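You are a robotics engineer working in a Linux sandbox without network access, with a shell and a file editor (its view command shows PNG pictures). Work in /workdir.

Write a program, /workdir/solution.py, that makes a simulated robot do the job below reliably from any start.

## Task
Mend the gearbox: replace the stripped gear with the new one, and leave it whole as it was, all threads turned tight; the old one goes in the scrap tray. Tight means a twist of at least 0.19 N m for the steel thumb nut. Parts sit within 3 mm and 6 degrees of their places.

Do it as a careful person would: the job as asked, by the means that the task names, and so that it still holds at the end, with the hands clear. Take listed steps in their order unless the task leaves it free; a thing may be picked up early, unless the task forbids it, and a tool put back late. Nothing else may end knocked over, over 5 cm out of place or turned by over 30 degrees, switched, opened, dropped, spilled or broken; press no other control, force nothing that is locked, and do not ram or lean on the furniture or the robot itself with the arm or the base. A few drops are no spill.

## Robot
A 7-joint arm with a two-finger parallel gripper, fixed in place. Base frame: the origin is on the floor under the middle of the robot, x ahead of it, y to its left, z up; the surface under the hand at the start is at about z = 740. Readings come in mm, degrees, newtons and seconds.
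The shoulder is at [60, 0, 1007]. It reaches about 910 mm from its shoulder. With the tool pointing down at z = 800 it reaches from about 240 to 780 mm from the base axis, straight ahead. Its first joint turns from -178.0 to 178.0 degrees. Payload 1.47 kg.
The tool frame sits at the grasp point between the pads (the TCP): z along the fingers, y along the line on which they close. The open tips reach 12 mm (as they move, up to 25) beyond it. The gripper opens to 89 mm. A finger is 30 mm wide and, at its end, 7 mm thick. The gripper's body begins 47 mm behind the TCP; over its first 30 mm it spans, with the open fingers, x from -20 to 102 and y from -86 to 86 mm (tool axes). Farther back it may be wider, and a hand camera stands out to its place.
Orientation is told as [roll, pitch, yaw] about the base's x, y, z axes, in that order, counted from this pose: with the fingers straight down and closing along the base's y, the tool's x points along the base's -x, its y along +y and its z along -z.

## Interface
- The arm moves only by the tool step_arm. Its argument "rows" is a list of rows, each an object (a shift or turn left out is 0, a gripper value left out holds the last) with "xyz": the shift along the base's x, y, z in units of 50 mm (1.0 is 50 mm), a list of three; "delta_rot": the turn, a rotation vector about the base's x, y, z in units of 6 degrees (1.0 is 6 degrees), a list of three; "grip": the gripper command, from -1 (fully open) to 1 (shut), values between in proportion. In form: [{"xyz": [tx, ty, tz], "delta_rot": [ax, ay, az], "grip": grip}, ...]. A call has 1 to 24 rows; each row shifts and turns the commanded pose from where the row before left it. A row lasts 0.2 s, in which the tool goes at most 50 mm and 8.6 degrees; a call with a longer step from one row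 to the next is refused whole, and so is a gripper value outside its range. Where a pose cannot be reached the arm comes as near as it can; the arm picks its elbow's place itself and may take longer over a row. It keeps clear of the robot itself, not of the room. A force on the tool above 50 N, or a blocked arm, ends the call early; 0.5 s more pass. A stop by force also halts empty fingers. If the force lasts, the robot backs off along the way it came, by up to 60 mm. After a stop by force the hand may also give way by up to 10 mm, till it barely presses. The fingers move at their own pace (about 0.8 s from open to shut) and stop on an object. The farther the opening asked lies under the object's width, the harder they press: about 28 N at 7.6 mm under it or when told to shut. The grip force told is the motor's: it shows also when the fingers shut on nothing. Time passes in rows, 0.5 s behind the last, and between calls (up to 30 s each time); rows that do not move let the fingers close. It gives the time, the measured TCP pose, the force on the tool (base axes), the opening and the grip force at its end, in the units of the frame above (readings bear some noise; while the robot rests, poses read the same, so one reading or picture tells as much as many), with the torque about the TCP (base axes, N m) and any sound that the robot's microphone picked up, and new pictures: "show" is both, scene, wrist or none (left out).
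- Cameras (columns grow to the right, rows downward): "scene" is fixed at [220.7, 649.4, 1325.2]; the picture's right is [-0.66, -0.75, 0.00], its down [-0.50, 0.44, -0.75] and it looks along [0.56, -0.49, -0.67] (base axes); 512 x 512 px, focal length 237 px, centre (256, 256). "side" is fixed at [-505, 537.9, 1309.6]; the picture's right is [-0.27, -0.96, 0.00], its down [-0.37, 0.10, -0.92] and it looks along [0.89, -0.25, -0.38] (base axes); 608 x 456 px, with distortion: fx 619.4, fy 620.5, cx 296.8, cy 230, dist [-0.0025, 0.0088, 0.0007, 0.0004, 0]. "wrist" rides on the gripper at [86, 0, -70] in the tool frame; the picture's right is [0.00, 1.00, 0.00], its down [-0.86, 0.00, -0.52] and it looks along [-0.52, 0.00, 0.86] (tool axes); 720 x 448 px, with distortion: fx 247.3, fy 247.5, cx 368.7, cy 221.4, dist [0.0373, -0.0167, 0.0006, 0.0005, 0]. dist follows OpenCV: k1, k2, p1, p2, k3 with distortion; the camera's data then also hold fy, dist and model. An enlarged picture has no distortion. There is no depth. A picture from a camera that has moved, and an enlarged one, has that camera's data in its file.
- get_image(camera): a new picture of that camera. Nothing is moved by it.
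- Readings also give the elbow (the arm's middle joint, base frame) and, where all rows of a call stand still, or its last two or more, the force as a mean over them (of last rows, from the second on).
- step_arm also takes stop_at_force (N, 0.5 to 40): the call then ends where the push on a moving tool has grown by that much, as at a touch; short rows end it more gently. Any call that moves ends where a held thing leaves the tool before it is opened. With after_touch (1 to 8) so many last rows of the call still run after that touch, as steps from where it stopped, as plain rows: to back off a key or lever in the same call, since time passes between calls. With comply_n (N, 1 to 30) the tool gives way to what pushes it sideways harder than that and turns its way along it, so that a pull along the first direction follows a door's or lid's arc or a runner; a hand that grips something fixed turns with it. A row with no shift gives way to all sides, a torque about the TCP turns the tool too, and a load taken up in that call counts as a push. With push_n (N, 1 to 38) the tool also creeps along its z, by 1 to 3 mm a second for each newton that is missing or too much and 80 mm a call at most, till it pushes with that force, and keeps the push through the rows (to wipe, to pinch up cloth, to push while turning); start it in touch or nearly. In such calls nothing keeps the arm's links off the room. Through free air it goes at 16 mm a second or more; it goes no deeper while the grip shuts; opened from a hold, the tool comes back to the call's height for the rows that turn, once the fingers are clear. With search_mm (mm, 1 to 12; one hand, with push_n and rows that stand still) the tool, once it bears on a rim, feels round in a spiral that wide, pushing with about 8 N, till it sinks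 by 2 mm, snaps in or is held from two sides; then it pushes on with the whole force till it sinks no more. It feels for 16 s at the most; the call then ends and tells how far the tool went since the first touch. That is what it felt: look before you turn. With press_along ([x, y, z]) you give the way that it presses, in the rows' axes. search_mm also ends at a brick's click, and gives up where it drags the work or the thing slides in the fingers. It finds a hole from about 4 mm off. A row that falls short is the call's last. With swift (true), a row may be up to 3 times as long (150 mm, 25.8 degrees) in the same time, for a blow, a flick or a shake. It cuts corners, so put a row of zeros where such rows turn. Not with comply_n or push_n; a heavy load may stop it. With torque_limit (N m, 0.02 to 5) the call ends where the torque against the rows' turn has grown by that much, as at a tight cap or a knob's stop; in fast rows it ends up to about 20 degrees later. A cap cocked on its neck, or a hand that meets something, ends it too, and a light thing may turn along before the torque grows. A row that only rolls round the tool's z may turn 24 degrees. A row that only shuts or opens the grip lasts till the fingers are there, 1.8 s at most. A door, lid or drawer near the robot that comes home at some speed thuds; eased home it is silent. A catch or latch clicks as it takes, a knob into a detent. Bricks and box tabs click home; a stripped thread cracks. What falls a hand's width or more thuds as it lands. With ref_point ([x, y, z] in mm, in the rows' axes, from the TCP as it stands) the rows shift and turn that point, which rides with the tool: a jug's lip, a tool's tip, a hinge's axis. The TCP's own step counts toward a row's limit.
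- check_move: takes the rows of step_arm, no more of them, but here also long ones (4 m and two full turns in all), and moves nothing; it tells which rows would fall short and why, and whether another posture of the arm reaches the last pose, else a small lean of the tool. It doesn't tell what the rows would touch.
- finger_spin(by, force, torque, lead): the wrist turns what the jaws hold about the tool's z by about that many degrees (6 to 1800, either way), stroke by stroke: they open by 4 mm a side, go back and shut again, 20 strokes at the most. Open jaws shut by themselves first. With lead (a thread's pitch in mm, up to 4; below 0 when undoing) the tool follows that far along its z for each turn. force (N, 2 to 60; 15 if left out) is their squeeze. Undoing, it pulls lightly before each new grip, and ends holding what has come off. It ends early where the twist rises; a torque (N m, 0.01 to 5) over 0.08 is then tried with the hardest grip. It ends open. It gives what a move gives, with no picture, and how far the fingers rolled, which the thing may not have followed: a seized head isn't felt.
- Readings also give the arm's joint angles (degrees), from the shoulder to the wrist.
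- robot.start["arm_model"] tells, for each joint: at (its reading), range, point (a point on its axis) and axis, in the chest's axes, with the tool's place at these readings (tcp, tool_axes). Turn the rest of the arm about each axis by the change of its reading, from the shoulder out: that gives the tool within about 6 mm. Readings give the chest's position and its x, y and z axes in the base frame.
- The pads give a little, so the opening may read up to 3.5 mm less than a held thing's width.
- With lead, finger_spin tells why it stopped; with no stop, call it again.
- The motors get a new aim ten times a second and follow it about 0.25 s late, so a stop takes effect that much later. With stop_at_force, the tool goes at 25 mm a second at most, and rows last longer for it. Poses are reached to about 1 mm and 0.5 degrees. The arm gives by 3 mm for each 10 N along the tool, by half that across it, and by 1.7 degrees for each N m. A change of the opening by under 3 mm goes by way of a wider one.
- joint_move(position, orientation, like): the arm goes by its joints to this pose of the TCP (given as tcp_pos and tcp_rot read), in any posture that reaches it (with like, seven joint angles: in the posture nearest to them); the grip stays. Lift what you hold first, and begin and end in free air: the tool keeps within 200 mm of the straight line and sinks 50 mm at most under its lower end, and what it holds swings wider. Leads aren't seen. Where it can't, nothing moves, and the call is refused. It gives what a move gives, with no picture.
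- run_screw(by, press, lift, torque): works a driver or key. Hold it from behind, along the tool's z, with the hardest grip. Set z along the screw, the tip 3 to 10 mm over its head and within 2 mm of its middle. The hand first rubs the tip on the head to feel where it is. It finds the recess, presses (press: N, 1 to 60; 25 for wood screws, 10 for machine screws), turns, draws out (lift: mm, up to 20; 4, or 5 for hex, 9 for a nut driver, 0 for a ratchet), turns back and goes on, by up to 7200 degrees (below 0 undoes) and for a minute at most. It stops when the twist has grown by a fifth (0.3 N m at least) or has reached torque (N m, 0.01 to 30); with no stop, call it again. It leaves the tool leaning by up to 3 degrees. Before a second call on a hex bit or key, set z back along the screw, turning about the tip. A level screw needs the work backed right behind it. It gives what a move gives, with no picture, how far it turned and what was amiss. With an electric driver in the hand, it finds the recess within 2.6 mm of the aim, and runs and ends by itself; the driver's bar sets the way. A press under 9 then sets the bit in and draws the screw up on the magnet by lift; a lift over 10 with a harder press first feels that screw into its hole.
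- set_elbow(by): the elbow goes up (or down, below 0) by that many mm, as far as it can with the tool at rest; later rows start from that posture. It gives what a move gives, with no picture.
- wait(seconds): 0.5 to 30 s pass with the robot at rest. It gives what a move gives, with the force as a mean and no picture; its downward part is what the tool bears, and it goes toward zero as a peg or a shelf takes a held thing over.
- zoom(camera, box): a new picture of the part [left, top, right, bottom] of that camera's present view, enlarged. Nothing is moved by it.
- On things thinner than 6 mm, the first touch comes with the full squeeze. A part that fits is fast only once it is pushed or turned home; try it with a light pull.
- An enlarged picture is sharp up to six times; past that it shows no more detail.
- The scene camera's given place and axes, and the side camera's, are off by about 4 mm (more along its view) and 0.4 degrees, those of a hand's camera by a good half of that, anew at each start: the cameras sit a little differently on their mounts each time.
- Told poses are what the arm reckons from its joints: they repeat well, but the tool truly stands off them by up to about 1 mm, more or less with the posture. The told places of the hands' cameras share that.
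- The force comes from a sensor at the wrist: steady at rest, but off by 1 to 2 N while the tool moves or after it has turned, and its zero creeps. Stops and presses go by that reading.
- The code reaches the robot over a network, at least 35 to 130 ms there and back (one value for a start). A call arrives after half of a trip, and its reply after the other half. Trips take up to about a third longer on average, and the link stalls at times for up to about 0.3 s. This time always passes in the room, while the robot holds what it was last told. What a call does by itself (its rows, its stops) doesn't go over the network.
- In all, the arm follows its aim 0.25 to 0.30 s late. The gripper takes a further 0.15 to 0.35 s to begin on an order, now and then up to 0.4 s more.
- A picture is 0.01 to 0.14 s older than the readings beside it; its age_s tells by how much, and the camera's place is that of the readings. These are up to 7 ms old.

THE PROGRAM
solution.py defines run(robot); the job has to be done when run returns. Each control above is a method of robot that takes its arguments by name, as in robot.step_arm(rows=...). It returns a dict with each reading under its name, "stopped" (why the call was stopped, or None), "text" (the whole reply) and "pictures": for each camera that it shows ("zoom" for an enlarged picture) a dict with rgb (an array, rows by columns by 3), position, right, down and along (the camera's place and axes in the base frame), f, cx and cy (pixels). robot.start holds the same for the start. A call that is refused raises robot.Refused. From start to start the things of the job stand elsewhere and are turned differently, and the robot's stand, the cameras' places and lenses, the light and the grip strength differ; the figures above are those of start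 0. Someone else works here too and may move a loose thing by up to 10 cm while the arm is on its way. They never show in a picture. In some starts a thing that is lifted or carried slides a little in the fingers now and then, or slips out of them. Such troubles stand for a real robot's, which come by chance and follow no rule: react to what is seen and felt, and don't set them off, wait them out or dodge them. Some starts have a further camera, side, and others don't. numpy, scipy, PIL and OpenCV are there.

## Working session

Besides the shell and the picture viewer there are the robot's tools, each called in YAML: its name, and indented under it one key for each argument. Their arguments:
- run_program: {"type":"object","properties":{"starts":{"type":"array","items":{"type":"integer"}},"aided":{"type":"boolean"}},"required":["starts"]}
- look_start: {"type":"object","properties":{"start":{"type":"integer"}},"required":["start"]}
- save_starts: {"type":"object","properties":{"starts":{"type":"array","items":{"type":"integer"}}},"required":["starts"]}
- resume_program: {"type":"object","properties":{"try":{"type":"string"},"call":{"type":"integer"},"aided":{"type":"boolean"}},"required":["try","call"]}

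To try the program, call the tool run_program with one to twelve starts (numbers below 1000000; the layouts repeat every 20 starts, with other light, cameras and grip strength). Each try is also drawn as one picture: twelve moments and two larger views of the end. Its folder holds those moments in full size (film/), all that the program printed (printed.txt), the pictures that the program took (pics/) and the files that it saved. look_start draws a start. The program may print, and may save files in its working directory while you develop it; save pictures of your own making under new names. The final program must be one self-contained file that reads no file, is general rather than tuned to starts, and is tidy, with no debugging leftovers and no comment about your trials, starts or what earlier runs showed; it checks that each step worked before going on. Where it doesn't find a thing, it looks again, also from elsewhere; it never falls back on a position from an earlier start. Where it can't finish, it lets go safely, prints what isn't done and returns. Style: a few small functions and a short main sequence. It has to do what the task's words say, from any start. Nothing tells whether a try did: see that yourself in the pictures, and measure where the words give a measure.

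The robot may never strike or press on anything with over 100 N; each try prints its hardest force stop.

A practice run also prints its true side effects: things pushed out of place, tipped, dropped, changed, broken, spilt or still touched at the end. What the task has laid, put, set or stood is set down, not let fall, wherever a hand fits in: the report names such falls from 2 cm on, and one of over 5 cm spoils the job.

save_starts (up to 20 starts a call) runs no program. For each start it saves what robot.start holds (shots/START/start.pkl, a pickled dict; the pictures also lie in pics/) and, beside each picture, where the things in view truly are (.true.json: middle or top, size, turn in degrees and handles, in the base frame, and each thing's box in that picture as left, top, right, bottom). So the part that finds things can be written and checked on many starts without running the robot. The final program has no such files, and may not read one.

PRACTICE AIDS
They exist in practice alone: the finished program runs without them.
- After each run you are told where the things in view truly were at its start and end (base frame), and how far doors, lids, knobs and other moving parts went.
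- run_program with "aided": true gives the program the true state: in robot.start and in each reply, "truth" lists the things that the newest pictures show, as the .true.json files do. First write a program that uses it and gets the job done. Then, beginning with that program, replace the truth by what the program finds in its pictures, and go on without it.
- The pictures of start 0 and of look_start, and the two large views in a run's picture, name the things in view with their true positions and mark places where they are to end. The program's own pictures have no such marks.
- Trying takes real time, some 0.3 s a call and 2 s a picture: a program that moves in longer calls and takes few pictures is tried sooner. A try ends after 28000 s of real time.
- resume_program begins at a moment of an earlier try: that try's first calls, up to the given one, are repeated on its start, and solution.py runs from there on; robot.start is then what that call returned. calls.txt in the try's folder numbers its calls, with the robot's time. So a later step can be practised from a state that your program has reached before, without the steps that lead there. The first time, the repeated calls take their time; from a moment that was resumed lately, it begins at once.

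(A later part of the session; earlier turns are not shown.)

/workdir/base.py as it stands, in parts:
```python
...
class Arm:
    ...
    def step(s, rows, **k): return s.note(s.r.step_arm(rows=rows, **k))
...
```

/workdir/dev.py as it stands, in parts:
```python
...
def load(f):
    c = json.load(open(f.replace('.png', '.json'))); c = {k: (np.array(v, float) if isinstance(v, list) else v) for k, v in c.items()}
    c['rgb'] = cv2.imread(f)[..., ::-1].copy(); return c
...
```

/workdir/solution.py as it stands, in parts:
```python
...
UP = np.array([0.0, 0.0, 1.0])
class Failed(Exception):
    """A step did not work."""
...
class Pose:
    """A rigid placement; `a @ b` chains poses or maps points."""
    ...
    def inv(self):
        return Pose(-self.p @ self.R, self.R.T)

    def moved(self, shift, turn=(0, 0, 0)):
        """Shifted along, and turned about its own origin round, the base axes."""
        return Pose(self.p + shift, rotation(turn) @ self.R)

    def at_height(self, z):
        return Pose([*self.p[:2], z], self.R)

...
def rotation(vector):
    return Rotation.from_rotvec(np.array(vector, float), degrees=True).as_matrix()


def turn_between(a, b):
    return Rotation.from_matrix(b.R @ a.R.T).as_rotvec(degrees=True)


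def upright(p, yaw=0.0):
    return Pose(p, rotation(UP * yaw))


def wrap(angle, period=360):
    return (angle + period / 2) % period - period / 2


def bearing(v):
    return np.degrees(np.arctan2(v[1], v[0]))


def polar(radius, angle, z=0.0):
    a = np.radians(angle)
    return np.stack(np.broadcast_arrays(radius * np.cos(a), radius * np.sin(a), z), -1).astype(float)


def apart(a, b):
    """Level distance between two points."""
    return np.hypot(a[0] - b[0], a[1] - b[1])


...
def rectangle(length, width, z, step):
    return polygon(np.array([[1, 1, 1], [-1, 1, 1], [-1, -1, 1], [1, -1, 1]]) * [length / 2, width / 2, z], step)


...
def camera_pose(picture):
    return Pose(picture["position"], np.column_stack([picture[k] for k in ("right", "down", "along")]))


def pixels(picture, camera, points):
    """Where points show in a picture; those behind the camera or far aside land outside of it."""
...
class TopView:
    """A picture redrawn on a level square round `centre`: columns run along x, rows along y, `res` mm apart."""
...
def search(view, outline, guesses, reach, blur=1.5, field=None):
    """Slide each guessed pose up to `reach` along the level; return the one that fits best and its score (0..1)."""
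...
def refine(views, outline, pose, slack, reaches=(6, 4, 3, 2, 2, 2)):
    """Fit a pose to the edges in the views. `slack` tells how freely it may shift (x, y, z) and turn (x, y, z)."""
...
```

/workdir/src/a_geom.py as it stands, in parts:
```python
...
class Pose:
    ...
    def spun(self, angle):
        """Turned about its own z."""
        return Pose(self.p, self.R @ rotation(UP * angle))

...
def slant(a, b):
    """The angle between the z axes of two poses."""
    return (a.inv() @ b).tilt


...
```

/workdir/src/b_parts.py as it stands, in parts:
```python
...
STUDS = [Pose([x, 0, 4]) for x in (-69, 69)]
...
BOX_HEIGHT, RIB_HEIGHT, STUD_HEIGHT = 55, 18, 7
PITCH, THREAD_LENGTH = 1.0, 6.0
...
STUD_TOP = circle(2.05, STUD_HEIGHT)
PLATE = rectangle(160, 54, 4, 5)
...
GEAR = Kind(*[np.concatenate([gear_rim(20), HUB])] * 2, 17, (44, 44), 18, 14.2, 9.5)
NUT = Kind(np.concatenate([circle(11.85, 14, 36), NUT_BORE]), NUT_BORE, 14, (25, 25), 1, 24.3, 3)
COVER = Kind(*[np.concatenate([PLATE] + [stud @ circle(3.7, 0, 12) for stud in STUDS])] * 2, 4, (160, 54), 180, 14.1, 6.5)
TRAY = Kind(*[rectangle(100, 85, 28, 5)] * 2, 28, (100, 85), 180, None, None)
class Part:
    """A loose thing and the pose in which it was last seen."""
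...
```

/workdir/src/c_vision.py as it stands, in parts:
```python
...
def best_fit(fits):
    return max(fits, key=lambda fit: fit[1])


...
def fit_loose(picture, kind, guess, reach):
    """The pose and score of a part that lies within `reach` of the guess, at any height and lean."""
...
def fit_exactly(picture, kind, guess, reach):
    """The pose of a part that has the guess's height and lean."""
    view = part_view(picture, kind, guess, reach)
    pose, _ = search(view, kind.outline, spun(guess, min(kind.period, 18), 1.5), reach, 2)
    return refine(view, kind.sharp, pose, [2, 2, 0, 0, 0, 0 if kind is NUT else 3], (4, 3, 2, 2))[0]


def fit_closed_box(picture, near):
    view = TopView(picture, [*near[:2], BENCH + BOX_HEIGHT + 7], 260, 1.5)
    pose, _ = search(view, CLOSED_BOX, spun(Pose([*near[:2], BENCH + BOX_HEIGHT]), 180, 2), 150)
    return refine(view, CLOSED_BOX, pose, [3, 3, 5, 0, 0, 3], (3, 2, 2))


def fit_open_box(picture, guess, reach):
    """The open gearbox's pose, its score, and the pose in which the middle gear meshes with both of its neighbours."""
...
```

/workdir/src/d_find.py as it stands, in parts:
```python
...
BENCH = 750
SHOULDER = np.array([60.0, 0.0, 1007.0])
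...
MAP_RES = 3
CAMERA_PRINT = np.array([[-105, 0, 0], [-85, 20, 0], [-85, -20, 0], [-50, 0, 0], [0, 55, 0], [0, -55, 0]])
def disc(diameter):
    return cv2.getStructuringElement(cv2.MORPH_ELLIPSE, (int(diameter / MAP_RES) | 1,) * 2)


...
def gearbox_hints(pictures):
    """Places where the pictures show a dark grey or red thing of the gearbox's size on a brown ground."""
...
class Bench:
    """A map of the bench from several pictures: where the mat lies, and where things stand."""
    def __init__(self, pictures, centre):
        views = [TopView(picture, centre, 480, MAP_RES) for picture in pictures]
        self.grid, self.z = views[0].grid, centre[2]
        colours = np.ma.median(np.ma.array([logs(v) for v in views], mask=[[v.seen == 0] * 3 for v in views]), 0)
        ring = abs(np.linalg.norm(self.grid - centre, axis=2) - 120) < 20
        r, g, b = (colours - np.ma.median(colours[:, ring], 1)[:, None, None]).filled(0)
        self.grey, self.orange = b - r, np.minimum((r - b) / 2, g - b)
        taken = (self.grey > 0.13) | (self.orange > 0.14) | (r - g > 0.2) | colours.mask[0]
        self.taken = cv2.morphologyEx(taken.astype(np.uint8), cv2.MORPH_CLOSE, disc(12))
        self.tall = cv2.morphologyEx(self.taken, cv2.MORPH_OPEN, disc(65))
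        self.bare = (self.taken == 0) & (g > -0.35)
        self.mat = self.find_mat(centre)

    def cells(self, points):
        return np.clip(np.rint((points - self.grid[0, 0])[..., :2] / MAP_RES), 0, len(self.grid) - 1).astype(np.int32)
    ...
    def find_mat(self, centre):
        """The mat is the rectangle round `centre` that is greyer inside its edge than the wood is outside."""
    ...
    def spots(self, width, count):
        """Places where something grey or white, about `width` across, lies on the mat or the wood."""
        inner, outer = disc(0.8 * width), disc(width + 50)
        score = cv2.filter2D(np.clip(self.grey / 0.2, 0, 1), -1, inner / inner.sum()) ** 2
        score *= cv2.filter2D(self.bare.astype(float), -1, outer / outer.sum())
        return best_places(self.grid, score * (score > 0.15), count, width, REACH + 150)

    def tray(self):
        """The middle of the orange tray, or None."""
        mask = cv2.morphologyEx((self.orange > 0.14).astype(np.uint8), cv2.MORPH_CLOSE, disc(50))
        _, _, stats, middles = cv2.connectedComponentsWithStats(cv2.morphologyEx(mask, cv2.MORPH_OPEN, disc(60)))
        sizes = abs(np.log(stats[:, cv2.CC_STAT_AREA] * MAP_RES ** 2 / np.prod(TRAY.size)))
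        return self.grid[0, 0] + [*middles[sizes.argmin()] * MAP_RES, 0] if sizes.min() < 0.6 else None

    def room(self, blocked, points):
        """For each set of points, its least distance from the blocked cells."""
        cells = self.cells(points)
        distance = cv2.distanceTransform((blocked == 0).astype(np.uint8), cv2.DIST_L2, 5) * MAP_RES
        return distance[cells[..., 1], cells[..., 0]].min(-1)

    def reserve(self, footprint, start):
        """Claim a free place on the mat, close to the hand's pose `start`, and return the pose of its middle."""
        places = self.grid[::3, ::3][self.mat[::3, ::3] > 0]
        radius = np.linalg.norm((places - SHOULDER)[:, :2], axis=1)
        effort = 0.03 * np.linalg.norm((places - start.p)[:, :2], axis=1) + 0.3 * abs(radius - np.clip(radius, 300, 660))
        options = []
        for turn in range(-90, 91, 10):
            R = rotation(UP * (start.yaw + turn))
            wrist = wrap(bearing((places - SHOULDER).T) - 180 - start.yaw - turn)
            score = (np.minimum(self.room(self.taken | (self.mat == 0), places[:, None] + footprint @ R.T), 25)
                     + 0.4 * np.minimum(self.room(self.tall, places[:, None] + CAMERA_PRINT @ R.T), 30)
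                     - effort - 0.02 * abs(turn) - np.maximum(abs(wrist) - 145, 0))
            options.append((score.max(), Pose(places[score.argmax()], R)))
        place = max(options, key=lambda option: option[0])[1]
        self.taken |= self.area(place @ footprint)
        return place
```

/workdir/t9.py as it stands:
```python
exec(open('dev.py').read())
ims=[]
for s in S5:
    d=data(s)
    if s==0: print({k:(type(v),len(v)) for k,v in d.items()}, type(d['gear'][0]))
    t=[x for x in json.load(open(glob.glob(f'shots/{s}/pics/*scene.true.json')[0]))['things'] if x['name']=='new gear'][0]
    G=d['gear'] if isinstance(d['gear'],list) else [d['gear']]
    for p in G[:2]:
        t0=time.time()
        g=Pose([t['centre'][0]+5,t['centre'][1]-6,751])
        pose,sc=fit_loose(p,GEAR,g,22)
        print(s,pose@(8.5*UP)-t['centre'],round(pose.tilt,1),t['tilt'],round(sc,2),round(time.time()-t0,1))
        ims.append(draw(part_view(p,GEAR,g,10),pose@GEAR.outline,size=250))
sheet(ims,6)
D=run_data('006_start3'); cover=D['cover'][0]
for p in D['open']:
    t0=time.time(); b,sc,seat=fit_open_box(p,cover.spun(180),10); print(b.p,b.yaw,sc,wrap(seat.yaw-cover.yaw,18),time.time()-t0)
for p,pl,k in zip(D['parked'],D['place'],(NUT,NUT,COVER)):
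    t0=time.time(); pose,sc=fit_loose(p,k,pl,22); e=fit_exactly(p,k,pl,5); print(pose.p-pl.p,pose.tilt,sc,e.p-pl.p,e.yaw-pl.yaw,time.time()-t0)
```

View /workdir/my/m.png

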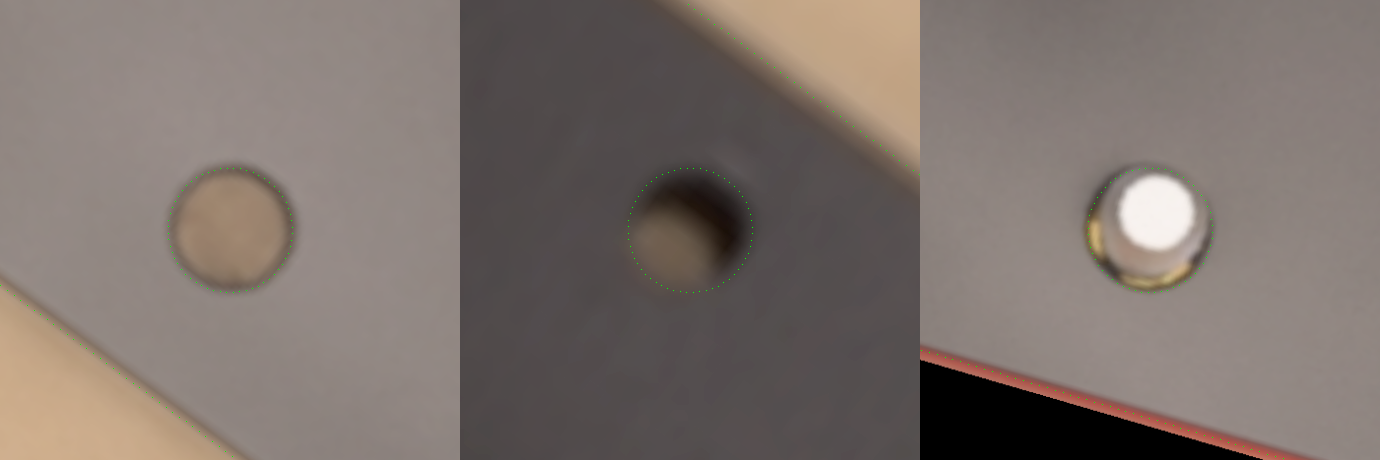

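```bash
cd /workdir && sed -i 's/    for p in G\[:2\]:/    for p in G[:2]:\n        p=[q for q in p if isinstance(q,dict) and "rgb" in q][0]/' t9.py && python3 t9.py
```

```text
{'start': (<class 'dict'>, 16), 'over': (<class 'list'>, 4), 'cal': (<class 'list'>, 4), 'gear': (<class 'list'>, 2), 'truth': (<class 'dict'>, 12)} <class 'tuple'>
0 [ 2.09  0.03 -2.4 ] 0.2 0 0.97 0.2
0 [ 2.32 -0.13 -2.59] 0.2 0 0.96 0.2
1 [ 1.99 -0.95 -2.72] 0.0 0 0.97 0.2
1 [ 2.02 -0.84 -2.54] 0.0 0 0.93 0.2
2 [-0.33  0.43  3.59] 0.1 0 0.95 0.2
2 [-0.47  0.65  3.81] 0.1 0 0.94 0.2
3 [-0.73  4.46  1.79] 0.2 0 0.96 0.2
3 [-0.61  4.22  1.91] 0.1 0 0.95 0.2
4 [ 1.07 -1.88  0.36] 17.6 17 0.96 0.5
4 [ 1.29 -1.55  0.22] 17.5 17 0.95 0.5
5 [ 1.88 -3.25 -4.15] 0.1 0 0.97 0.2
5 [ 1.58 -3.27 -4.19] 0.1 0 0.95 0.2
6 [ 0.97 -2.36 -1.6 ] 0.2 0 0.97 0.2
6 [ 1.15 -2.46 -1.69] 0.2 0 0.96 0.2
7 [ 1.31 -0.68 -0.05] 30.0 30 0.95 0.5
7 [ 0.85 -0.71  0.29] 29.9 30 0.86 0.5
8 [-0.91  1.33 -0.57] 0.6 0 0.97 0.2
8 [-0.45  1.01 -0.1 ] 0.6 0 0.96 0.2
13 [ 1.06  0.46 -0.75] 0.2 0 0.97 0.2
13 [ 1.23  0.31 -0.4 ] 0.1 0 0.94 0.2
17 [ 0.76 -1.63  0.74] 0.3 0 0.94 0.2
17 [ 0.54 -1.25  0.85] 0.3 0 0.92 0.2
19 [ 0.28 -1.25 -0.14] 0.2 0 0.97 0.2
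19 [ 0.35 -1.21  0.16] 0.2 0 0.95 0.2
    phases [8.93 9.  ] 0.7967728424072266 [-0.48 -0.73  0.  ] -0.35894355116556653
[441.02 266.49 805.  ] -73.64458630542674 0.7967728424072266 8.604225141165756 0.8706109523773193
    phases [8.95 9.02] 0.75575439453125 [-0.54 -0.74  0.  ] -0.3728986299906296
[440.96 266.48 805.  ] -73.65854138425182 0.75575439453125 8.612429121891878 0.8125095367431641
[-0.24  0.67 -1.31] 0.1904106035769627 0.9115362803141276 [-1.14  0.54  0.  ] 0.0 0.12667083740234375
[ 1.21 -1.93 -1.59] 0.3292477319600913 0.9193509419759115 [ 0.43 -2.73  0.  ] 0.0 0.11523985862731934
[0.56 0.92 0.07] 0.15365480095302653 0.9071576045109675 [0.62 0.83 0.  ] -0.35544099320534883 0.35077691078186035
```

View /workdir/my/m.png

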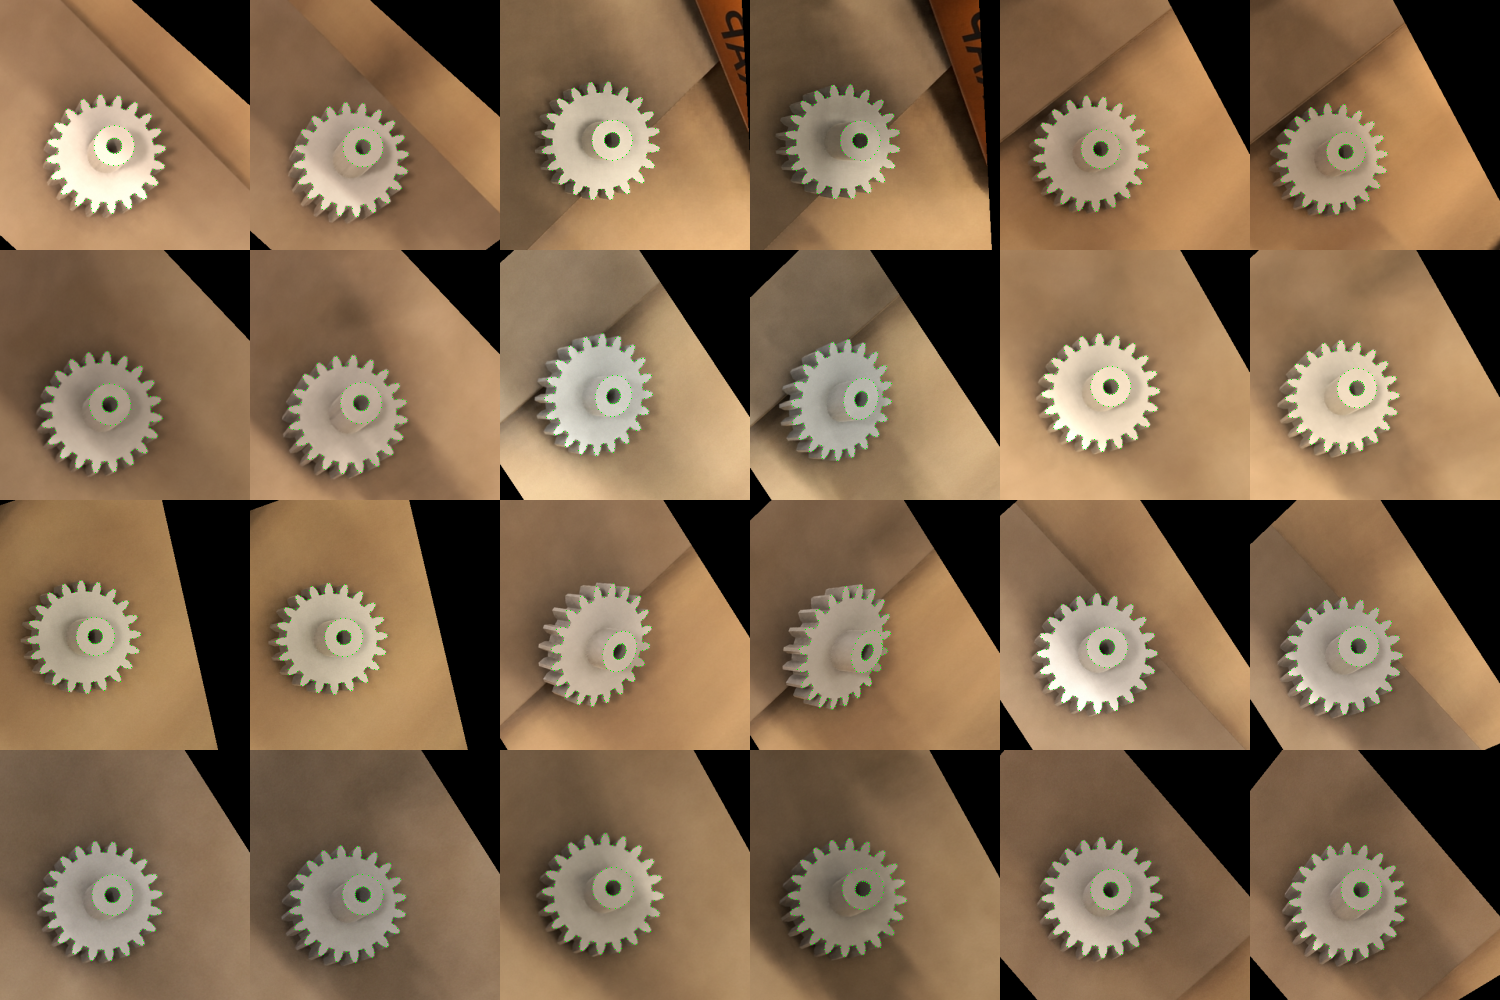

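```bash
cd /workdir && sed -i 's/circle(11.85, 14, 36)/circle(11.75, 14, 36)/' src/b_parts.py && cat > src/e_hand.py <<'E'
# ---------------------------------------------------------------- the hand

WRIST_HEIGHT, WRIST_OFFSET, ARM_LENGTH = 247, 76, 643
SHUT, OPEN = 0, 60
TIPS = 25.0


def azimuth(p):
    return bearing((p - SHOULDER).T)


def wrist_angle(pose):
    """The last joint's angle at a pose of the hand, with the elbow up."""
    return wrap(azimuth(pose.p) - 180 - pose.yaw)


def with_wrist(p, angle):
    return upright(p, azimuth(np.array(p)) - 180 - angle)


def lean_of(pose):
    return turn_between(upright(pose.p, pose.yaw), pose)


def overreach(pose):
    """By how much the wrist would lie beyond the arm's length."""
    back = np.cross(pose.R[:, 2], polar(WRIST_OFFSET, azimuth(pose.p) + 90))
    return np.linalg.norm(pose @ (UP * WRIST_HEIGHT) + back - SHOULDER) - ARM_LENGTH


def within_reach(pose):
    """The pose, or if that is too far, the same place of the pads with the hand leaning back."""
    pads, leaned = pose @ (-20 * UP), pose
    for angle in range(1, 41):
        if overreach(leaned) > 0:
            leaned = Pose(pads, rotation(polar(angle, azimuth(pose.p) - 90)) @ pose.R) @ Pose(20 * UP)
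    return leaned


def row(shift=(0, 0, 0), turn=(0, 0, 0)):
    return {"xyz": [float(v) / 50 for v in shift], "delta_rot": [float(v) / 6 for v in turn]}


def grip_row(opening):
    return {"grip": float(np.clip(1 - opening / 44.4, -1, 1))}


def even_rows(count, shift, turn=(0, 0, 0)):
    """A move in even rows, each a whole number of the arm's 0.1 mm steps."""
    count = max(1, int(np.ceil(count)))
    return [row(step, np.divide(turn, count)) for step in np.diff(np.linspace(0, shift, count + 1).round(1), axis=0)]


def roll_rows(angle, rise=0.0, step=23.9):
    """Rows that turn the upright hand anticlockwise, as seen from above."""
    return even_rows(abs(angle) / step, UP * rise, UP * angle)


def hand_mask(picture, mount, opening):
    """1 for the pixels that the hand leaves free."""
    free = np.ones(picture["rgb"].shape[:2], np.uint8)
    inner, tip = opening / 2 - 2, -np.interp(opening, [25, 60, 89], [TIPS, 21, 12]) - 2
    finger = [(x, y, z) for x in (-17, 17) for y, z in ((inner, tip), (inner + 13, tip), (inner, 47), (90, 47))]
    body = [(x, y, 45) for x in (-30, 20) for y in (-70, 70)]
    for corners in (finger, np.multiply(finger, [1, -1, 1]), body):
        cv2.fillConvexPoly(free, cv2.convexHull(pixels(picture, mount, corners).astype(np.int32)), 0)
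    return free


class Hand:
    """The gripper. Its frame lies in the TCP, with z up, y along the jaws' travel and the camera on the side of -x."""

    def __init__(self, robot):
        self.robot, self.now = robot, robot.start
        self.aim = self.pose
        self.lens = robot.start["pictures"]["wrist"]
        self.mount = self.pose.inv() @ camera_pose(self.lens)
        self.mount_error = Pose()

    @property
    def pose(self):
        return Pose(self.now["tcp_pos"], Rotation.from_euler("xyz", self.now["tcp_rot"], degrees=True).as_matrix())

    @property
    def opening(self):
        return self.now["gripper_width"]

    @property
    def twist(self):
        return self.now["moment"][2]

    @property
    def wrist(self):
        joint = self.now["joint angles"][6]
        return joint + wrap(wrist_angle(self.aim) - joint)

    def send(self, rows, **options):
        """Run rows and keep track of the commanded pose. Tells whether they were stopped."""
        for first in range(0, len(rows), 24):
            self.now = self.robot.step_arm(rows=rows[first:first + 24], **options)
            for done in rows[first:first + 24]:
                done = {**row(), **done}
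                self.aim = self.aim.moved(np.multiply(done["xyz"], 50), np.multiply(done["delta_rot"], 6))
            astray = np.linalg.norm(self.pose.p - self.aim.p) > 5 or np.linalg.norm(turn_between(self.aim, self.pose)) > 2
            if not self.now["stopped"] and (astray or np.linalg.norm(self.pose.p - self.aim.p) > 1.2): log('off', self.pose.p - self.aim.p, turn_between(self.aim, self.pose))
            if self.now["stopped"] or astray or "push_n" in options:
                self.aim = self.pose
            if self.now["stopped"]:
                return True
        return False

    def path(self, goals, pace):
        """Rows through the goals, turning the way that keeps the wrist off its end stop."""
        rows, here, wrist = [], self.aim, self.wrist
        for goal in goals:
            spin = wrap(azimuth(goal.p) - azimuth(here.p)) + wrist - wrist_angle(goal)
            shift, lean, sway = goal.p - here.p, lean_of(here), lean_of(goal) - lean_of(here)
            rate = 23.9 if np.allclose([shift, lean, sway], 0, atol=1e-6) else 8
            count = int(np.ceil(max(np.linalg.norm(shift) / pace, (abs(spin) + np.linalg.norm(sway)) / rate, 1)))
            poses = [upright(here.p, here.yaw + spin * t).moved(shift * t, lean + sway * t) for t in np.linspace(0, 1, count + 1)]
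            rows += [row(b.p.round(1) - a.p.round(1), turn_between(a, b)) for a, b in zip(poses, poses[1:])]
            here, wrist = goal, wrist_angle(goal)
        return rows

    def move(self, *goals, opening=None, pace=35):
        rows = self.path(goals, pace)
        if opening is not None:
            rows[0].update(grip_row(opening))
        if self.send(rows + [row()]) or np.linalg.norm(self.pose.p - goals[-1].p) > 6:
            raise Failed("a move was cut short")

    def feel(self, shift, force=4, pace=1.5):
        """Move gently until something resists; tells whether it did."""
        return self.send(even_rows(np.linalg.norm(shift) / pace, shift), stop_at_force=force)

    def grip(self, opening):
        self.send([grip_row(opening)])

    def raise_elbow(self, goal):
        """Go to a free, upright pose in the plain posture, with the elbow up."""
        like = [float(azimuth(goal.p)), 0, 0, 105, 0, 75, float(wrist_angle(goal))]
        goal = Pose(goal.p.round(1), goal.R)
        self.now = self.robot.joint_move(position=goal.p.tolist(), orientation=[0, 0, float(goal.yaw)], like=like)
        self.aim = goal if np.linalg.norm(self.pose.p - goal.p) < 3 else self.pose

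    def annotate(self, picture):
        """Add the camera's corrected pose and the part of the picture that the hand leaves free."""
        return dict(picture, camera=camera_pose(picture) @ self.mount_error,
                    free=hand_mask(picture, self.mount @ self.mount_error, self.opening))

    def look(self, points=None, margin=0):
        """A picture from the hand's camera, enlarged to the given points and a margin round them."""
        if points is None:
            return self.annotate(self.robot.get_image(camera="wrist")["pictures"]["wrist"])
        points = np.reshape(points, (-1, 1, 3)) + polar(margin, np.arange(0, 360, 45))
        size = np.array(self.lens["rgb"].shape[1::-1])
        uv = np.clip(pixels(self.lens, self.pose @ self.mount @ self.mount_error, points).reshape(-1, 2), 0, size)
        half = np.maximum(np.ptp(uv, axis=0) / 2, size / 12)
        middle = np.clip((uv.max(0) + uv.min(0)) / 2, half, size - half)
        box = np.rint([middle - half, middle + half]).astype(int).ravel().tolist()
        return self.annotate(self.robot.zoom(camera="wrist", box=box)["pictures"]["zoom"])

    def look_round(self, points=None, margin=0):
        """Four pictures, a quarter turn of the wrist apart."""
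        pictures, turn = [self.look(points, margin)], np.sign(self.wrist) * 90
        for _ in range(3):
            self.send(roll_rows(turn) + [row()])
            pictures.append(self.look(points, margin))
        return pictures
E
python3 - <<'E'
s=open('/workdir/src/d_find.py').read()
s=s.replace('''    def tray(self):
        """The middle of the orange tray, or None."""''','''    def trays(self):
        """The middles of orange patches of about the tray's size."""''').replace('''        return self.grid[0, 0] + [*middles[sizes.argmin()] * MAP_RES, 0] if sizes.min() < 0.6 else None
''','''        return [self.grid[0, 0] + [*middles[i] * MAP_RES, 0] for i in sizes.argsort()[:3] if sizes[i] < 1]

    def hints(self, kind):
        return [Pose(p) for p in (self.trays() if kind is TRAY else self.spots(kind.size[1], 5))]
''').replace("wrap(bearing((places - SHOULDER).T) - 180","wrap(azimuth(places) - 180")
s=s.replace('''    def reserve(self''','''    def easiest(self, poses, wrist):
        """Of some poses for the hand, the one that is clear of tall things, in reach, and near to a wrist angle."""
        def ease(pose):
            angle, sideways = wrist_angle(pose), turn_between(Pose(), pose.inv() @ within_reach(pose))[0]
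            return (min(self.room(self.tall, pose @ CAMERA_PRINT), 30) - 0.03 * abs(angle - wrist)
                    - 3 * max(abs(angle) - 150, 0) - abs(sideways) - 60 * pose.R[2, 0])
        return max(poses, key=ease)

    def reserve(self''')
s=s.replace('''        self.tall = cv2.morphologyEx(self.taken, cv2.MORPH_OPEN, disc(65))
        self.bare = (self.taken == 0) & (g > -0.35)
        self.mat = self.find_mat(centre)
''','''        self.bare = (self.taken == 0) & (g > -0.35)
        self.mat = self.find_mat(centre)
        self.tall = cv2.morphologyEx(self.taken * (self.mat == 0), cv2.MORPH_OPEN, disc(55))
''')
open('/workdir/src/d_find.py','w').write(s)
E
cat > src/f_job.py <<'E'
# ---------------------------------------------------------------- finding, taking and laying down parts

SEEN = 0.55
CLEARANCE = 72
OVERVIEW_HEIGHT = 300


class Job:
    """What is known of the gearbox and its parts, and the ways of handling a part."""

    def __init__(self, robot):
        self.hand = Hand(robot)
        self.box = self.bench = self.gear_seat = self.cover_yaw = None
        self.held = self.grasp = None
        self.nuts = [Part("thumb nut", NUT) for _ in STUDS]
        self.cover, self.tray = Part("cover", COVER), Part("scrap tray", TRAY)
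        self.old, self.new = Part("stripped gear", GEAR), Part("new gear", GEAR)

    def above(self, pose, extra=0):
        """The hand's pose over a place, high enough to carry a part across the gearbox."""
        return within_reach(upright([*pose.p[:2], self.box.p[2] + CLEARANCE + extra], pose.yaw))

    def go(self, goal, opening=None):
        """Up, across and down to the goal. The wrist makes its wide turns over the gearbox, where there is room."""
        hand, stops = self.hand, []
        if abs(wrist_angle(goal) - hand.wrist) > 35:
            stops = [self.above(with_wrist(self.box.p, np.clip(angle, -170, 170))) for angle in (hand.wrist, wrist_angle(goal))]
        if stops or apart(hand.aim.p, goal.p) > 8:
            up, over = self.above(hand.aim), self.above(goal)
            stops = [up] * int(up.p[2] > hand.aim.p[2] + 2) + stops + [over] * int(over.p[2] > goal.p[2] + 2)
        hand.move(*stops, goal, opening=opening)

    def overview(self, place):
        """Pictures all round from high over a place."""
        self.hand.raise_elbow(with_wrist([*place[:2], BENCH + OVERVIEW_HEIGHT], np.copysign(135, self.hand.wrist)))
        if not self.held:
            self.hand.grip(44)
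        return self.hand.look_round()

    def facing(self, kind, pose):
        """The best of the ways to turn the hand for gripping a part."""
        return self.bench.easiest(spun(pose, 360, 180 if kind is COVER else 15), self.hand.wrist)

    def on_mat(self, pose):
        return pose.tilt < 4 and abs(pose.p[2] - self.bench.z) < 3.5

    def sees(self, part, guess, reach=25):
        """Whether the part shows near the guess from where the hand is; if so, its pose is noted."""
        kind = part.kind
        picture = self.hand.look(guess @ (kind.top * UP), kind.size[0] / 2 + reach)
        pose, score = fit_loose(picture, kind, guess, reach)
        log('sees', part.name, pose.p, pose.p - guess.p, 'tilt', pose.tilt, 'score', score); keep('sees', [part.name, picture, guess, reach, pose, score])
        twins = [other for other in (*self.nuts, self.old, self.new) if other is not part and other.kind is kind and other.pose]
        if score < SEEN or any(np.linalg.norm(twin.pose.p - pose.p) < 12 for twin in twins):
            return False
        part.pose = fit_exactly(picture, kind, upright([*pose.p[:2], self.bench.z], pose.yaw), 3) if self.on_mat(pose) else pose
        return True

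    def guesses(self, part):
        """Where a part may be: where it was, anywhere round that, or anywhere on the bench."""
        if part.pose:
            yield part.pose
            for wrist in (-60, 60):
                self.go(self.above(with_wrist(part.pose.p, wrist), 110), None if self.held else OPEN)
                yield from scan(self.hand.look(part.pose.p, 150), part.kind, part.pose.at_height(self.bench.z))
        else:
            yield from self.bench.hints(part.kind)[:1]
        self.go(self.above(with_wrist(self.box.p, self.hand.wrist), 110))
        self.bench = Bench(self.overview(self.box.p), self.box @ (-BOX_HEIGHT * UP))
        yield from self.bench.hints(part.kind)

    def locate(self, part):
        """Find a part, and leave the hand over it."""
        for guess in self.guesses(part):
            view = self.above(self.facing(part.kind, guess))
            self.go(*((within_reach(view @ Pose([45, 0, 40])),) if self.held else (view, OPEN)))
            if self.sees(part, guess):
                return part.pose
        raise Failed(f"the {part.name} cannot be found")

    def holds(self, part):
        return abs(self.hand.opening - part.kind.grip) < 4

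    def reach_for(self, part, pose):
        """Bring the open jaws round a part, with the hand turned as `pose` is."""
        hand, kind = self.hand, part.kind
        goal = within_reach(pose @ Pose((kind.tips + TIPS) * UP))
        goal = goal.moved(pose.R[:, 2] * 0.2 * slant(goal, pose))
        self.go(goal.moved(pose.R[:, 2] * 22), kind.grip + 11)
        if hand.feel(goal.p - hand.aim.p, 5, 3.5) and np.linalg.norm(hand.pose.p - goal.p) > 2.5:
            raise Failed(f"something is in the way of the {part.name}")

    def pick(self, part):
        hand, pose = self.hand, self.locate(part)
        self.reach_for(part, self.facing(part.kind, pose if pose.tilt > 4 else upright(pose.p, pose.yaw)))
        hand.grip(SHUT)
        if not self.holds(part):
            raise Failed(f"the grip on the {part.name} missed")
        self.held, self.grasp = part, hand.pose.inv() @ pose
        if hand.feel(20 * UP, 10, 3):
            raise Failed(f"the {part.name} did not come up")

    def check_grasp(self):
        """See how the held part sits in the fingers; tells whether it is still as it was gripped."""
        hand, part = self.hand, self.held
        expected = hand.pose @ self.grasp
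        if hand.opening < 5:
            self.held, part.pose = None, upright([*expected.p[:2], self.bench.z], expected.yaw)
            raise Failed(f"the {part.name} slipped out of the fingers")
        picture = hand.look(expected @ part.kind.outline, 10)
        pose, score = fit_loose(picture, part.kind, expected, 10)
        firm = score > 0.35 and slant(pose, expected) < 3 and abs(pose.p[2] - expected.p[2]) < 2
        log('grasp', part.name, expected.inv() @ pose.p, 'slant', slant(pose, expected), 'score', score, firm); keep('grasp', [part.name, picture, expected, 10, pose, score])
        if firm:
            pose = fit_exactly(picture, part.kind, Pose([*pose.p[:2], expected.p[2]], expected.R), 3)
        if score > 0.35:
            self.grasp = hand.pose.inv() @ pose
        log('  ->', self.grasp.p, self.grasp.yaw)
        return firm

    def carrying(self, pose, yaw, period):
        """The hand's pose, as near to `yaw` as turning by whole periods allows, that has the held part at `pose`."""
        turn = wrap(yaw - (pose @ self.grasp.inv()).yaw)
        return pose.spun(period * round(turn / period)) @ self.grasp.inv()

    def lower(self, goal, beyond=4):
        """Let the hand down until it touches, and tell how far it then is above the goal."""
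        hand = self.hand
        fall = hand.aim.p[2] - goal.p[2]
        if not (fall > 22 and hand.feel((6 - fall) * UP, 4, 4)):
            hand.feel((goal.p[2] - beyond - hand.aim.p[2]) * UP)
        log('lower', hand.pose.p - goal.p)
        return hand.pose.p[2] - goal.p[2]

    def release(self):
        """Let go of the held part, draw back, and see where it stays."""
        hand, part = self.hand, self.held
        part.pose = hand.pose @ self.grasp
        hand.grip(hand.opening + 10)
        self.held = None
        hand.move(hand.aim.moved(20 * UP), pace=15)
        self.go(self.above(hand.aim), OPEN)
        if not self.sees(part, part.pose):
            self.locate(part)

    def lay(self, place, leeway):
        """Set the held part down at a place whose height is known to within `leeway`; tells whether it was free."""
        goal = self.carrying(place, place.yaw, 180 if self.held.kind is COVER else 1)
        self.go(goal.moved(34 * UP))
        if not self.check_grasp():
            goal = self.carrying(place, place.yaw, 180 if self.held.kind is COVER else 1)
            self.hand.move(goal.moved(34 * UP))
            leeway += 4
        if abs(self.lower(goal, leeway + 3)) > leeway:
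            return False
        self.release()
        return True

    def park(self):
        """Set the held part down on a free piece of the mat."""
        length, width = self.held.kind.size
        footprint = rectangle(length + 5, max(width, 60), 0, 14)[:, 0]
        if not any(self.lay(self.bench.reserve(footprint, self.hand.aim), 3) for _ in range(4)):
            raise Failed(f"there is no room for the {self.held.name}")

    def put_on_mat(self, part):
        """See to it that a part lies flat on the mat, where the upright hand can get at it."""
        if self.held is not part:
            pose = self.locate(part)
            if self.on_mat(pose) and overreach(pose.moved(35 * UP)) <= 0:
                return
            self.pick(part)
        self.park()

    def insert(self, seat, yaw, period, depth):
        """Bring the held part down on the pins of its seat, which are `depth` high; tell how far it stays above it."""
        hand = self.hand
        self.go(self.carrying(seat, yaw, period).moved((depth + 12) * UP))
        if not self.check_grasp():
            raise Failed(f"the {self.held.name} has slid in the fingers")
        goal = self.carrying(seat, yaw, period)
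        hand.move(goal.moved((depth + 8) * UP), goal.moved((depth + 3) * UP), pace=4)
        if self.lower(goal) > depth - 2 and self.held.kind is not NUT:
            hand.send([row()] * 3, push_n=6, search_mm=3)
            log('search', hand.pose.p - goal.p)
        return goal
E
cat > src/g_steps.py <<'E'
# ---------------------------------------------------------------- the steps of the job

STROKE = 286
TIGHT = 0.27


def calibrate(hand, box):
    """Learn how the camera sits on its mount by seeing the nuts from all sides and touching the cover's rib."""
    hand.move(with_wrist(box @ (85 * UP), np.copysign(135, hand.wrist)), opening=89)
    hand.mount_error, sights = Pose(), []
    for picture in hand.look_round([box @ stud @ (NUT.top * UP) for stud in STUDS], 24):
        for stud in STUDS:
            if fit_loose(picture, NUT, box @ stud, 12)[1] > 0.45:
                seen = picture["camera"].inv() @ fit_exactly(picture, NUT, box @ stud, 12) @ (NUT.top * UP)
                sights.append((picture["camera"], seen / np.linalg.norm(seen), stud @ (NUT.top * UP)))
    if len(sights) < 6:
        raise Failed("the thumb nuts do not show")

    def unpack(x):
        return Pose(hand.mount.R.T @ [x[0], x[1], 0], rotation(x[2:5])), box.moved(x[5:8], UP * x[8])

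    def misses(x):
        error, pose = unpack(x)
        off = [np.cross((camera @ error).inv() @ (pose @ top), ray) for camera, ray, top in sights]
        return np.concatenate([np.ravel(off) / 0.15, x[:2] / 2.5, x[2:5] / 0.2])

    fit = least_squares(misses, np.zeros(9), loss="soft_l1", f_scale=2)
    log('calib', fit.x, len(sights), fit.fun.std() * .15)
    error, box = unpack(fit.x)
    hand.move(Pose(box @ ((RIB_HEIGHT + TIPS + 9) * UP), hand.aim.R), opening=SHUT)
    if np.median(abs(fit.fun)) > 3 or not hand.feel(-20 * UP):
        raise Failed("the gearbox is not where it seemed to be")
    lift = hand.pose.p[2] - TIPS - RIB_HEIGHT - box.p[2]
    log('touch', lift, box.p[2] + lift)
    hand.mount_error = error.moved(hand.mount.R.T @ UP * lift)
    return box.moved(UP * lift)


def find_gearbox(job):
    hand = job.hand
    pictures = list(dict(hand.robot.start["pictures"], wrist=hand.look()).values())
    for hint in gearbox_hints(pictures):
        pictures = job.overview(hint); keep('over', pictures)
        box, score = best_fit(fit_closed_box(picture, hint) for picture in pictures[2:])
        if score > 0.5:
            box = calibrate(hand, box)
            job.box = job.cover.pose = min(spun(box, 360, 180), key=lambda pose: abs(wrist_angle(pose)))
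            job.bench = Bench(pictures, box @ (-BOX_HEIGHT * UP))
            for nut, stud in zip(job.nuts, STUDS):
                nut.pose = job.box @ stud
            return
    raise Failed("the gearbox does not show")


def sits(part, seat, height=1.5):
    return apart(part.pose.p, seat.p) < 2.5 and abs(part.pose.p[2] - seat.p[2]) < height and part.pose.tilt < 4


def grip_nut(job, nut, guess, wrist):
    """Bring the open jaws round a nut that is on its stud, and return the nut's exact pose."""
    hand = job.hand
    job.go(with_wrist(guess @ (55 * UP), wrist), NUT.grip + 11)
    picture = hand.look(guess @ NUT.outline, 10)
    if fit_loose(picture, NUT, guess, 10)[1] < 0.45:
        raise Failed("the thumb nut does not show on its stud")
    nut.pose = fit_exactly(picture, NUT, guess, 10)
    log('nut', nut.pose.p - guess.p)
    job.reach_for(nut, with_wrist(nut.pose.p, wrist))


def take_off_nut(job, index):
    hand, nut, seat = job.hand, job.nuts[index], job.box @ STUDS[index]
    if job.held is not nut and np.linalg.norm(nut.pose.p - seat.p) < 10:
        grip_nut(job, nut, nut.pose, STROKE / 2)
        for _ in range(14):
            hand.send([grip_row(SHUT)] + roll_rows(STROKE, PITCH * STROKE / 360))
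            nut.pose = nut.pose.moved(UP * PITCH * STROKE / 360)
            if not job.holds(nut):
                raise Failed("the grip on the thumb nut was lost")
            turning = hand.aim
            if nut.pose.p[2] - seat.p[2] > THREAD_LENGTH - 1 and not hand.feel(6 * UP, 4, 1):
                job.held, job.grasp = nut, Pose(-(NUT.tips + TIPS) * UP)
                break
            hand.send(hand.path([turning], 5) + [grip_row(NUT.grip + 9)] + roll_rows(-STROKE))
        else:
            raise Failed("the thumb nut does not come off")
    job.put_on_mat(nut)


def take_off_cover(job):
    job.put_on_mat(job.cover)


def survey_gears(job):
    """Look into the open gearbox and note its pose and that of the middle gear's seat."""
    view = job.bench.easiest([job.box.spun(90), job.box.spun(-90)], job.hand.wrist)
    job.go(job.above(view @ Pose([40, 0, 0])), OPEN)
    picture = job.hand.look(job.box @ PLATE - 10 * UP, 10); keep('open', [picture, job.box])
    box, score, seat = fit_open_box(picture, job.box, 10)
    if score < 0.45:
        raise Failed("the gears do not show")
    job.box, job.gear_seat = upright(box.p, job.box.yaw + wrap(box.yaw - job.box.yaw, 180)), seat


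def scrap_old_gear(job):
    if job.held is not job.old:
        if not job.old.pose:
            survey_gears(job)
            job.old.pose = job.gear_seat
        job.pick(job.old)
    tray = job.locate(job.tray)
    if not job.lay(upright(tray @ (4 * UP), job.hand.aim.yaw), 9):
        raise Failed("the tray's floor is not where it shows")
    if apart(job.old.pose.p, tray.p) > 25:
        raise Failed("the stripped gear is not in the tray")


def fit_new_gear(job):
    hand = job.hand
    if job.held:
        job.park()
    survey_gears(job)
    job.put_on_mat(job.new)
    job.pick(job.new)
    goal = job.insert(job.gear_seat, job.box.yaw, GEAR.period, GEAR.top)
    for swing in (2, -4, 7, -10, 14, -18, 18, -18, 9):
        if not 2 < hand.pose.p[2] - goal.p[2] < 12:
            break
        hand.send([row(-UP)] + roll_rows(swing, step=0.7))
        job.lower(goal)
    if abs(hand.pose.p[2] - goal.p[2]) > 2:
        raise Failed("the new gear does not go in")
    job.release()
    if not sits(job.new, job.gear_seat):
        raise Failed("the new gear is not seated")


def fit_cover(job):
    if job.held:
        job.park()
    survey_gears(job)
    job.put_on_mat(job.cover)
    job.pick(job.cover)
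    goal = job.insert(job.box, job.box.yaw, 360, 4 + STUD_HEIGHT)
    if abs(job.hand.pose.p[2] - goal.p[2]) > 2:
        raise Failed("the cover does not go on")
    job.release()
    if not sits(job.cover, job.box):
        raise Failed("the cover is not seated")


def find_stud(job, index):
    """The exact seat of a nut, from a look straight down on its stud."""
    seat = job.box @ STUDS[index]
    job.go(job.above(job.bench.easiest([job.box.spun(180 * index + turn) for turn in (-40, 0, 40)], job.hand.wrist)), OPEN)
    picture = job.hand.look(seat.p, 12); keep('stud', [picture, seat])
    view = TopView(picture, seat @ (STUD_HEIGHT * UP), 12, 0.1)
    pose, score = refine(view, STUD_TOP, search(view, STUD_TOP, [seat], 6)[0], [1, 1, 0, 0, 0, 0], (3, 2, 2))
    log('stud', pose.p - seat.p, score)
    if score < SEEN:
        raise Failed("the stud does not show")
    return pose


def start_nut(job, index):
    hand, nut = job.hand, job.nuts[index]
    if job.held:
        job.park()
    seat = find_stud(job, index)
    job.put_on_mat(nut)
    job.pick(nut)
    job.insert(seat.moved(THREAD_LENGTH * UP), with_wrist(seat.p, -STROKE / 2).yaw, 1, 1)
    hand.send([row(-1.2 * UP)] + roll_rows(-STROKE, -PITCH * STROKE / 360, 13))
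    nut.pose = seat.moved((THREAD_LENGTH - 1) * UP)
    if not hand.feel(7 * UP, 7, 1):
        raise Failed("the thumb nut has not caught its thread")
    hand.grip(NUT.grip + 9)
    job.held = None


def tighten_nut(job, index):
    hand, nut = job.hand, job.nuts[index]
    for stroke in range(12):
        z = max(nut.pose.p[2], job.box.p[2] + 4.5)
        hand.move(with_wrist([*nut.pose.p[:2], z + NUT.tips + TIPS], hand.wrist), with_wrist([*nut.pose.p[:2], z + NUT.tips + TIPS], -STROKE / 2))
        hand.grip(NUT.grip - 3)
        if hand.send(roll_rows(-STROKE, -PITCH * STROKE / 360), torque_limit=0.09):
            for _ in range(30):
                hand.send([grip_row(SHUT)] * (_ == 0) + roll_rows(-3, step=1.5))
                if abs(hand.twist) > TIGHT: break
        done = abs(hand.twist) > TIGHT
        hand.grip(NUT.grip + 9)
        nut.pose = nut.pose.moved(-0.8 * UP)
        if done: break
    job.go(job.above(hand.aim), OPEN)
    job.sees(nut, job.box @ STUDS[index])


STEPS = [
    ("find the gearbox", find_gearbox),
    ("take off the first nut", lambda job: take_off_nut(job, 0)),
    ("take off the second nut", lambda job: take_off_nut(job, 1)),
    ("take off the cover", take_off_cover),
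    ("lay the stripped gear in the scrap tray", scrap_old_gear),
    ("fit the new gear", fit_new_gear),
    ("fit the cover", fit_cover),
    ("start the first nut", lambda job: start_nut(job, 0)),
    ("tighten the first nut", lambda job: tighten_nut(job, 0)),
    ("start the second nut", lambda job: start_nut(job, 1)),
    ("tighten the second nut", lambda job: tighten_nut(job, 1)),
]


def attempt(job, name, step):
    for _ in range(2):
        try:
            step(job)
            return True
        except (Failed, job.hand.robot.Refused) as trouble:
            print(f"{name}: {trouble}"); log('TROUBLE', trouble)
    return False


def run(robot):
    job, todo = Job(robot), list(STEPS)
    while todo and attempt(job, *todo[0]):
        todo.pop(0)
    if todo:
        print("Not done: " + "; ".join(name for name, _ in todo))
E
cat > src/z_dev.py <<'E'


# ---- development harness
import pickle as _pk, io as _io, base64 as _b64, zlib as _zl
np.set_printoptions(precision=2, suppress=True, linewidth=200)
_K = {}
_STATE = None
def log(*a):
    with open('log.txt', 'a') as f: print('   ', *[round(float(x), 2) if isinstance(x, (float, np.floating)) else x for x in a], file=f)
def _plain(x):
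    if type(x).__name__ in ('Pose', 'Bench'): return {'_cls': type(x).__name__, **_plain(dict(x.__dict__))}
    if isinstance(x, dict): return {k: _plain(v) for k, v in x.items()}
    if isinstance(x, list): return [_plain(v) for v in x]
    return x
def keep(k, v): _K.setdefault(k, []).append(_plain(v))
class _Spy:
    def __init__(s, r): s._r = r; s.start = r.start; s.Refused = r.Refused; s.n = 0
    def __getattr__(s, name):
        if name.startswith('__'): raise AttributeError(name)
        def call(**k):
            rep = getattr(s._r, name)(**k); s.n += 1
            with open('log.txt', 'a') as f:
                if 'tcp_pos' in rep:
                    extra = [l for l in rep['text'].split('\n') if not l.startswith(('t:', 'tcp_', 'ft_', 'mom', 'grip', 'finger_f', 'joint', 'elbow', 'chest', 'mean f'))]
                    extra = ['TOUCH' if 'force on the tool changed by as much as was asked' in e else e[:260] for e in extra]
                    print(s.n, 't%.0f' % rep['t'], *rep['tcp_pos'], '|', *rep['tcp_rot'], 'F', *rep['ft_force'], 'Mz', rep['moment'][2], 'w', rep['gripper_width'], round(rep['finger_force']), 'q7', round(rep['joint angles'][6]), *[f'{a[:6]}={b}' for a, b in k.items() if a not in ('rows', 'position', 'like', 'orientation')], *extra, file=f)
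            return rep
        return call
_NAMES = 'Pose Bench Part Job Hand GEAR NUT COVER TRAY'.split()
class _P(_pk.Pickler):
    def persistent_id(s, o):
        if type(o) is _Spy: return 'robot'
        for n in _NAMES:
            if o is globals()[n]: return n
_attempt = attempt
def attempt(job, name, step):
    n = job.hand.robot.n; log('=====', name, 'after call', n)
    job.hand.lens = dict(job.hand.lens, rgb=job.hand.lens['rgb'] * 0)
    b = _io.BytesIO(); _P(b).dump((job, name, n)); open(f'state_{n}.txt', 'w').write(_b64.b64encode(_zl.compress(b.getvalue())).decode())
    if name == _STOP: raise _Stop
    return _attempt(job, name, step)
class _Stop(Exception): pass
_STOP = None
_run = run
def run(robot):
    global Job, STEPS
    spy = _Spy(robot)
    try:
        if _STATE:
            u = _pk.Unpickler(_io.BytesIO(_zl.decompress(_b64.b64decode(_STATE)))); u.persistent_load = lambda n: spy if n == 'robot' else globals()[n]
            job, name, spy.n = u.load()
            STEPS = STEPS[[s[0] for s in STEPS].index(name):]
            Job.__init__ = lambda self, robot: self.__dict__.update(job.__dict__)
        _run(spy)
    except _Stop: pass
    finally: _pk.dump(_K, open('data.pkl', 'wb'))
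E
cat > build.sh <<'E'
#!/bin/bash
# build.sh [dev [statefile|- [stop-step]]]
cd /workdir; python3 - "$@" <<'P'
import glob,sys,re
fs=sorted(glob.glob('src/[a-y]_*.py'))
s='\n\n\n'.join(open(f).read().strip() for f in fs)+'\n'
if 'dev' in sys.argv:
    s+=open('src/z_dev.py').read()
    if len(sys.argv)>2 and sys.argv[2]!='-': s+='_STATE = %r\n'%open(sys.argv[2]).read()
    if len(sys.argv)>3: s+='_STOP = %r\n'%sys.argv[3]
else:
    s=re.sub(r"(?m)^ *(if .*: )?(log|keep)\(.*\n","",s); s=re.sub(r"; (log|keep)\(.*","",s)
open('solution.py','w').write(s); compile(s,'solution.py','exec')
P
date
E
./build.sh dev; python3 -m pyflakes solution.py 2>&1 | head; df -h /workdir | tail -1
```

```text
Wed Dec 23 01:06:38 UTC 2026
python3.13: No module named pyflakes
/dev/vda        252G  1.8G   80G   3% /
```

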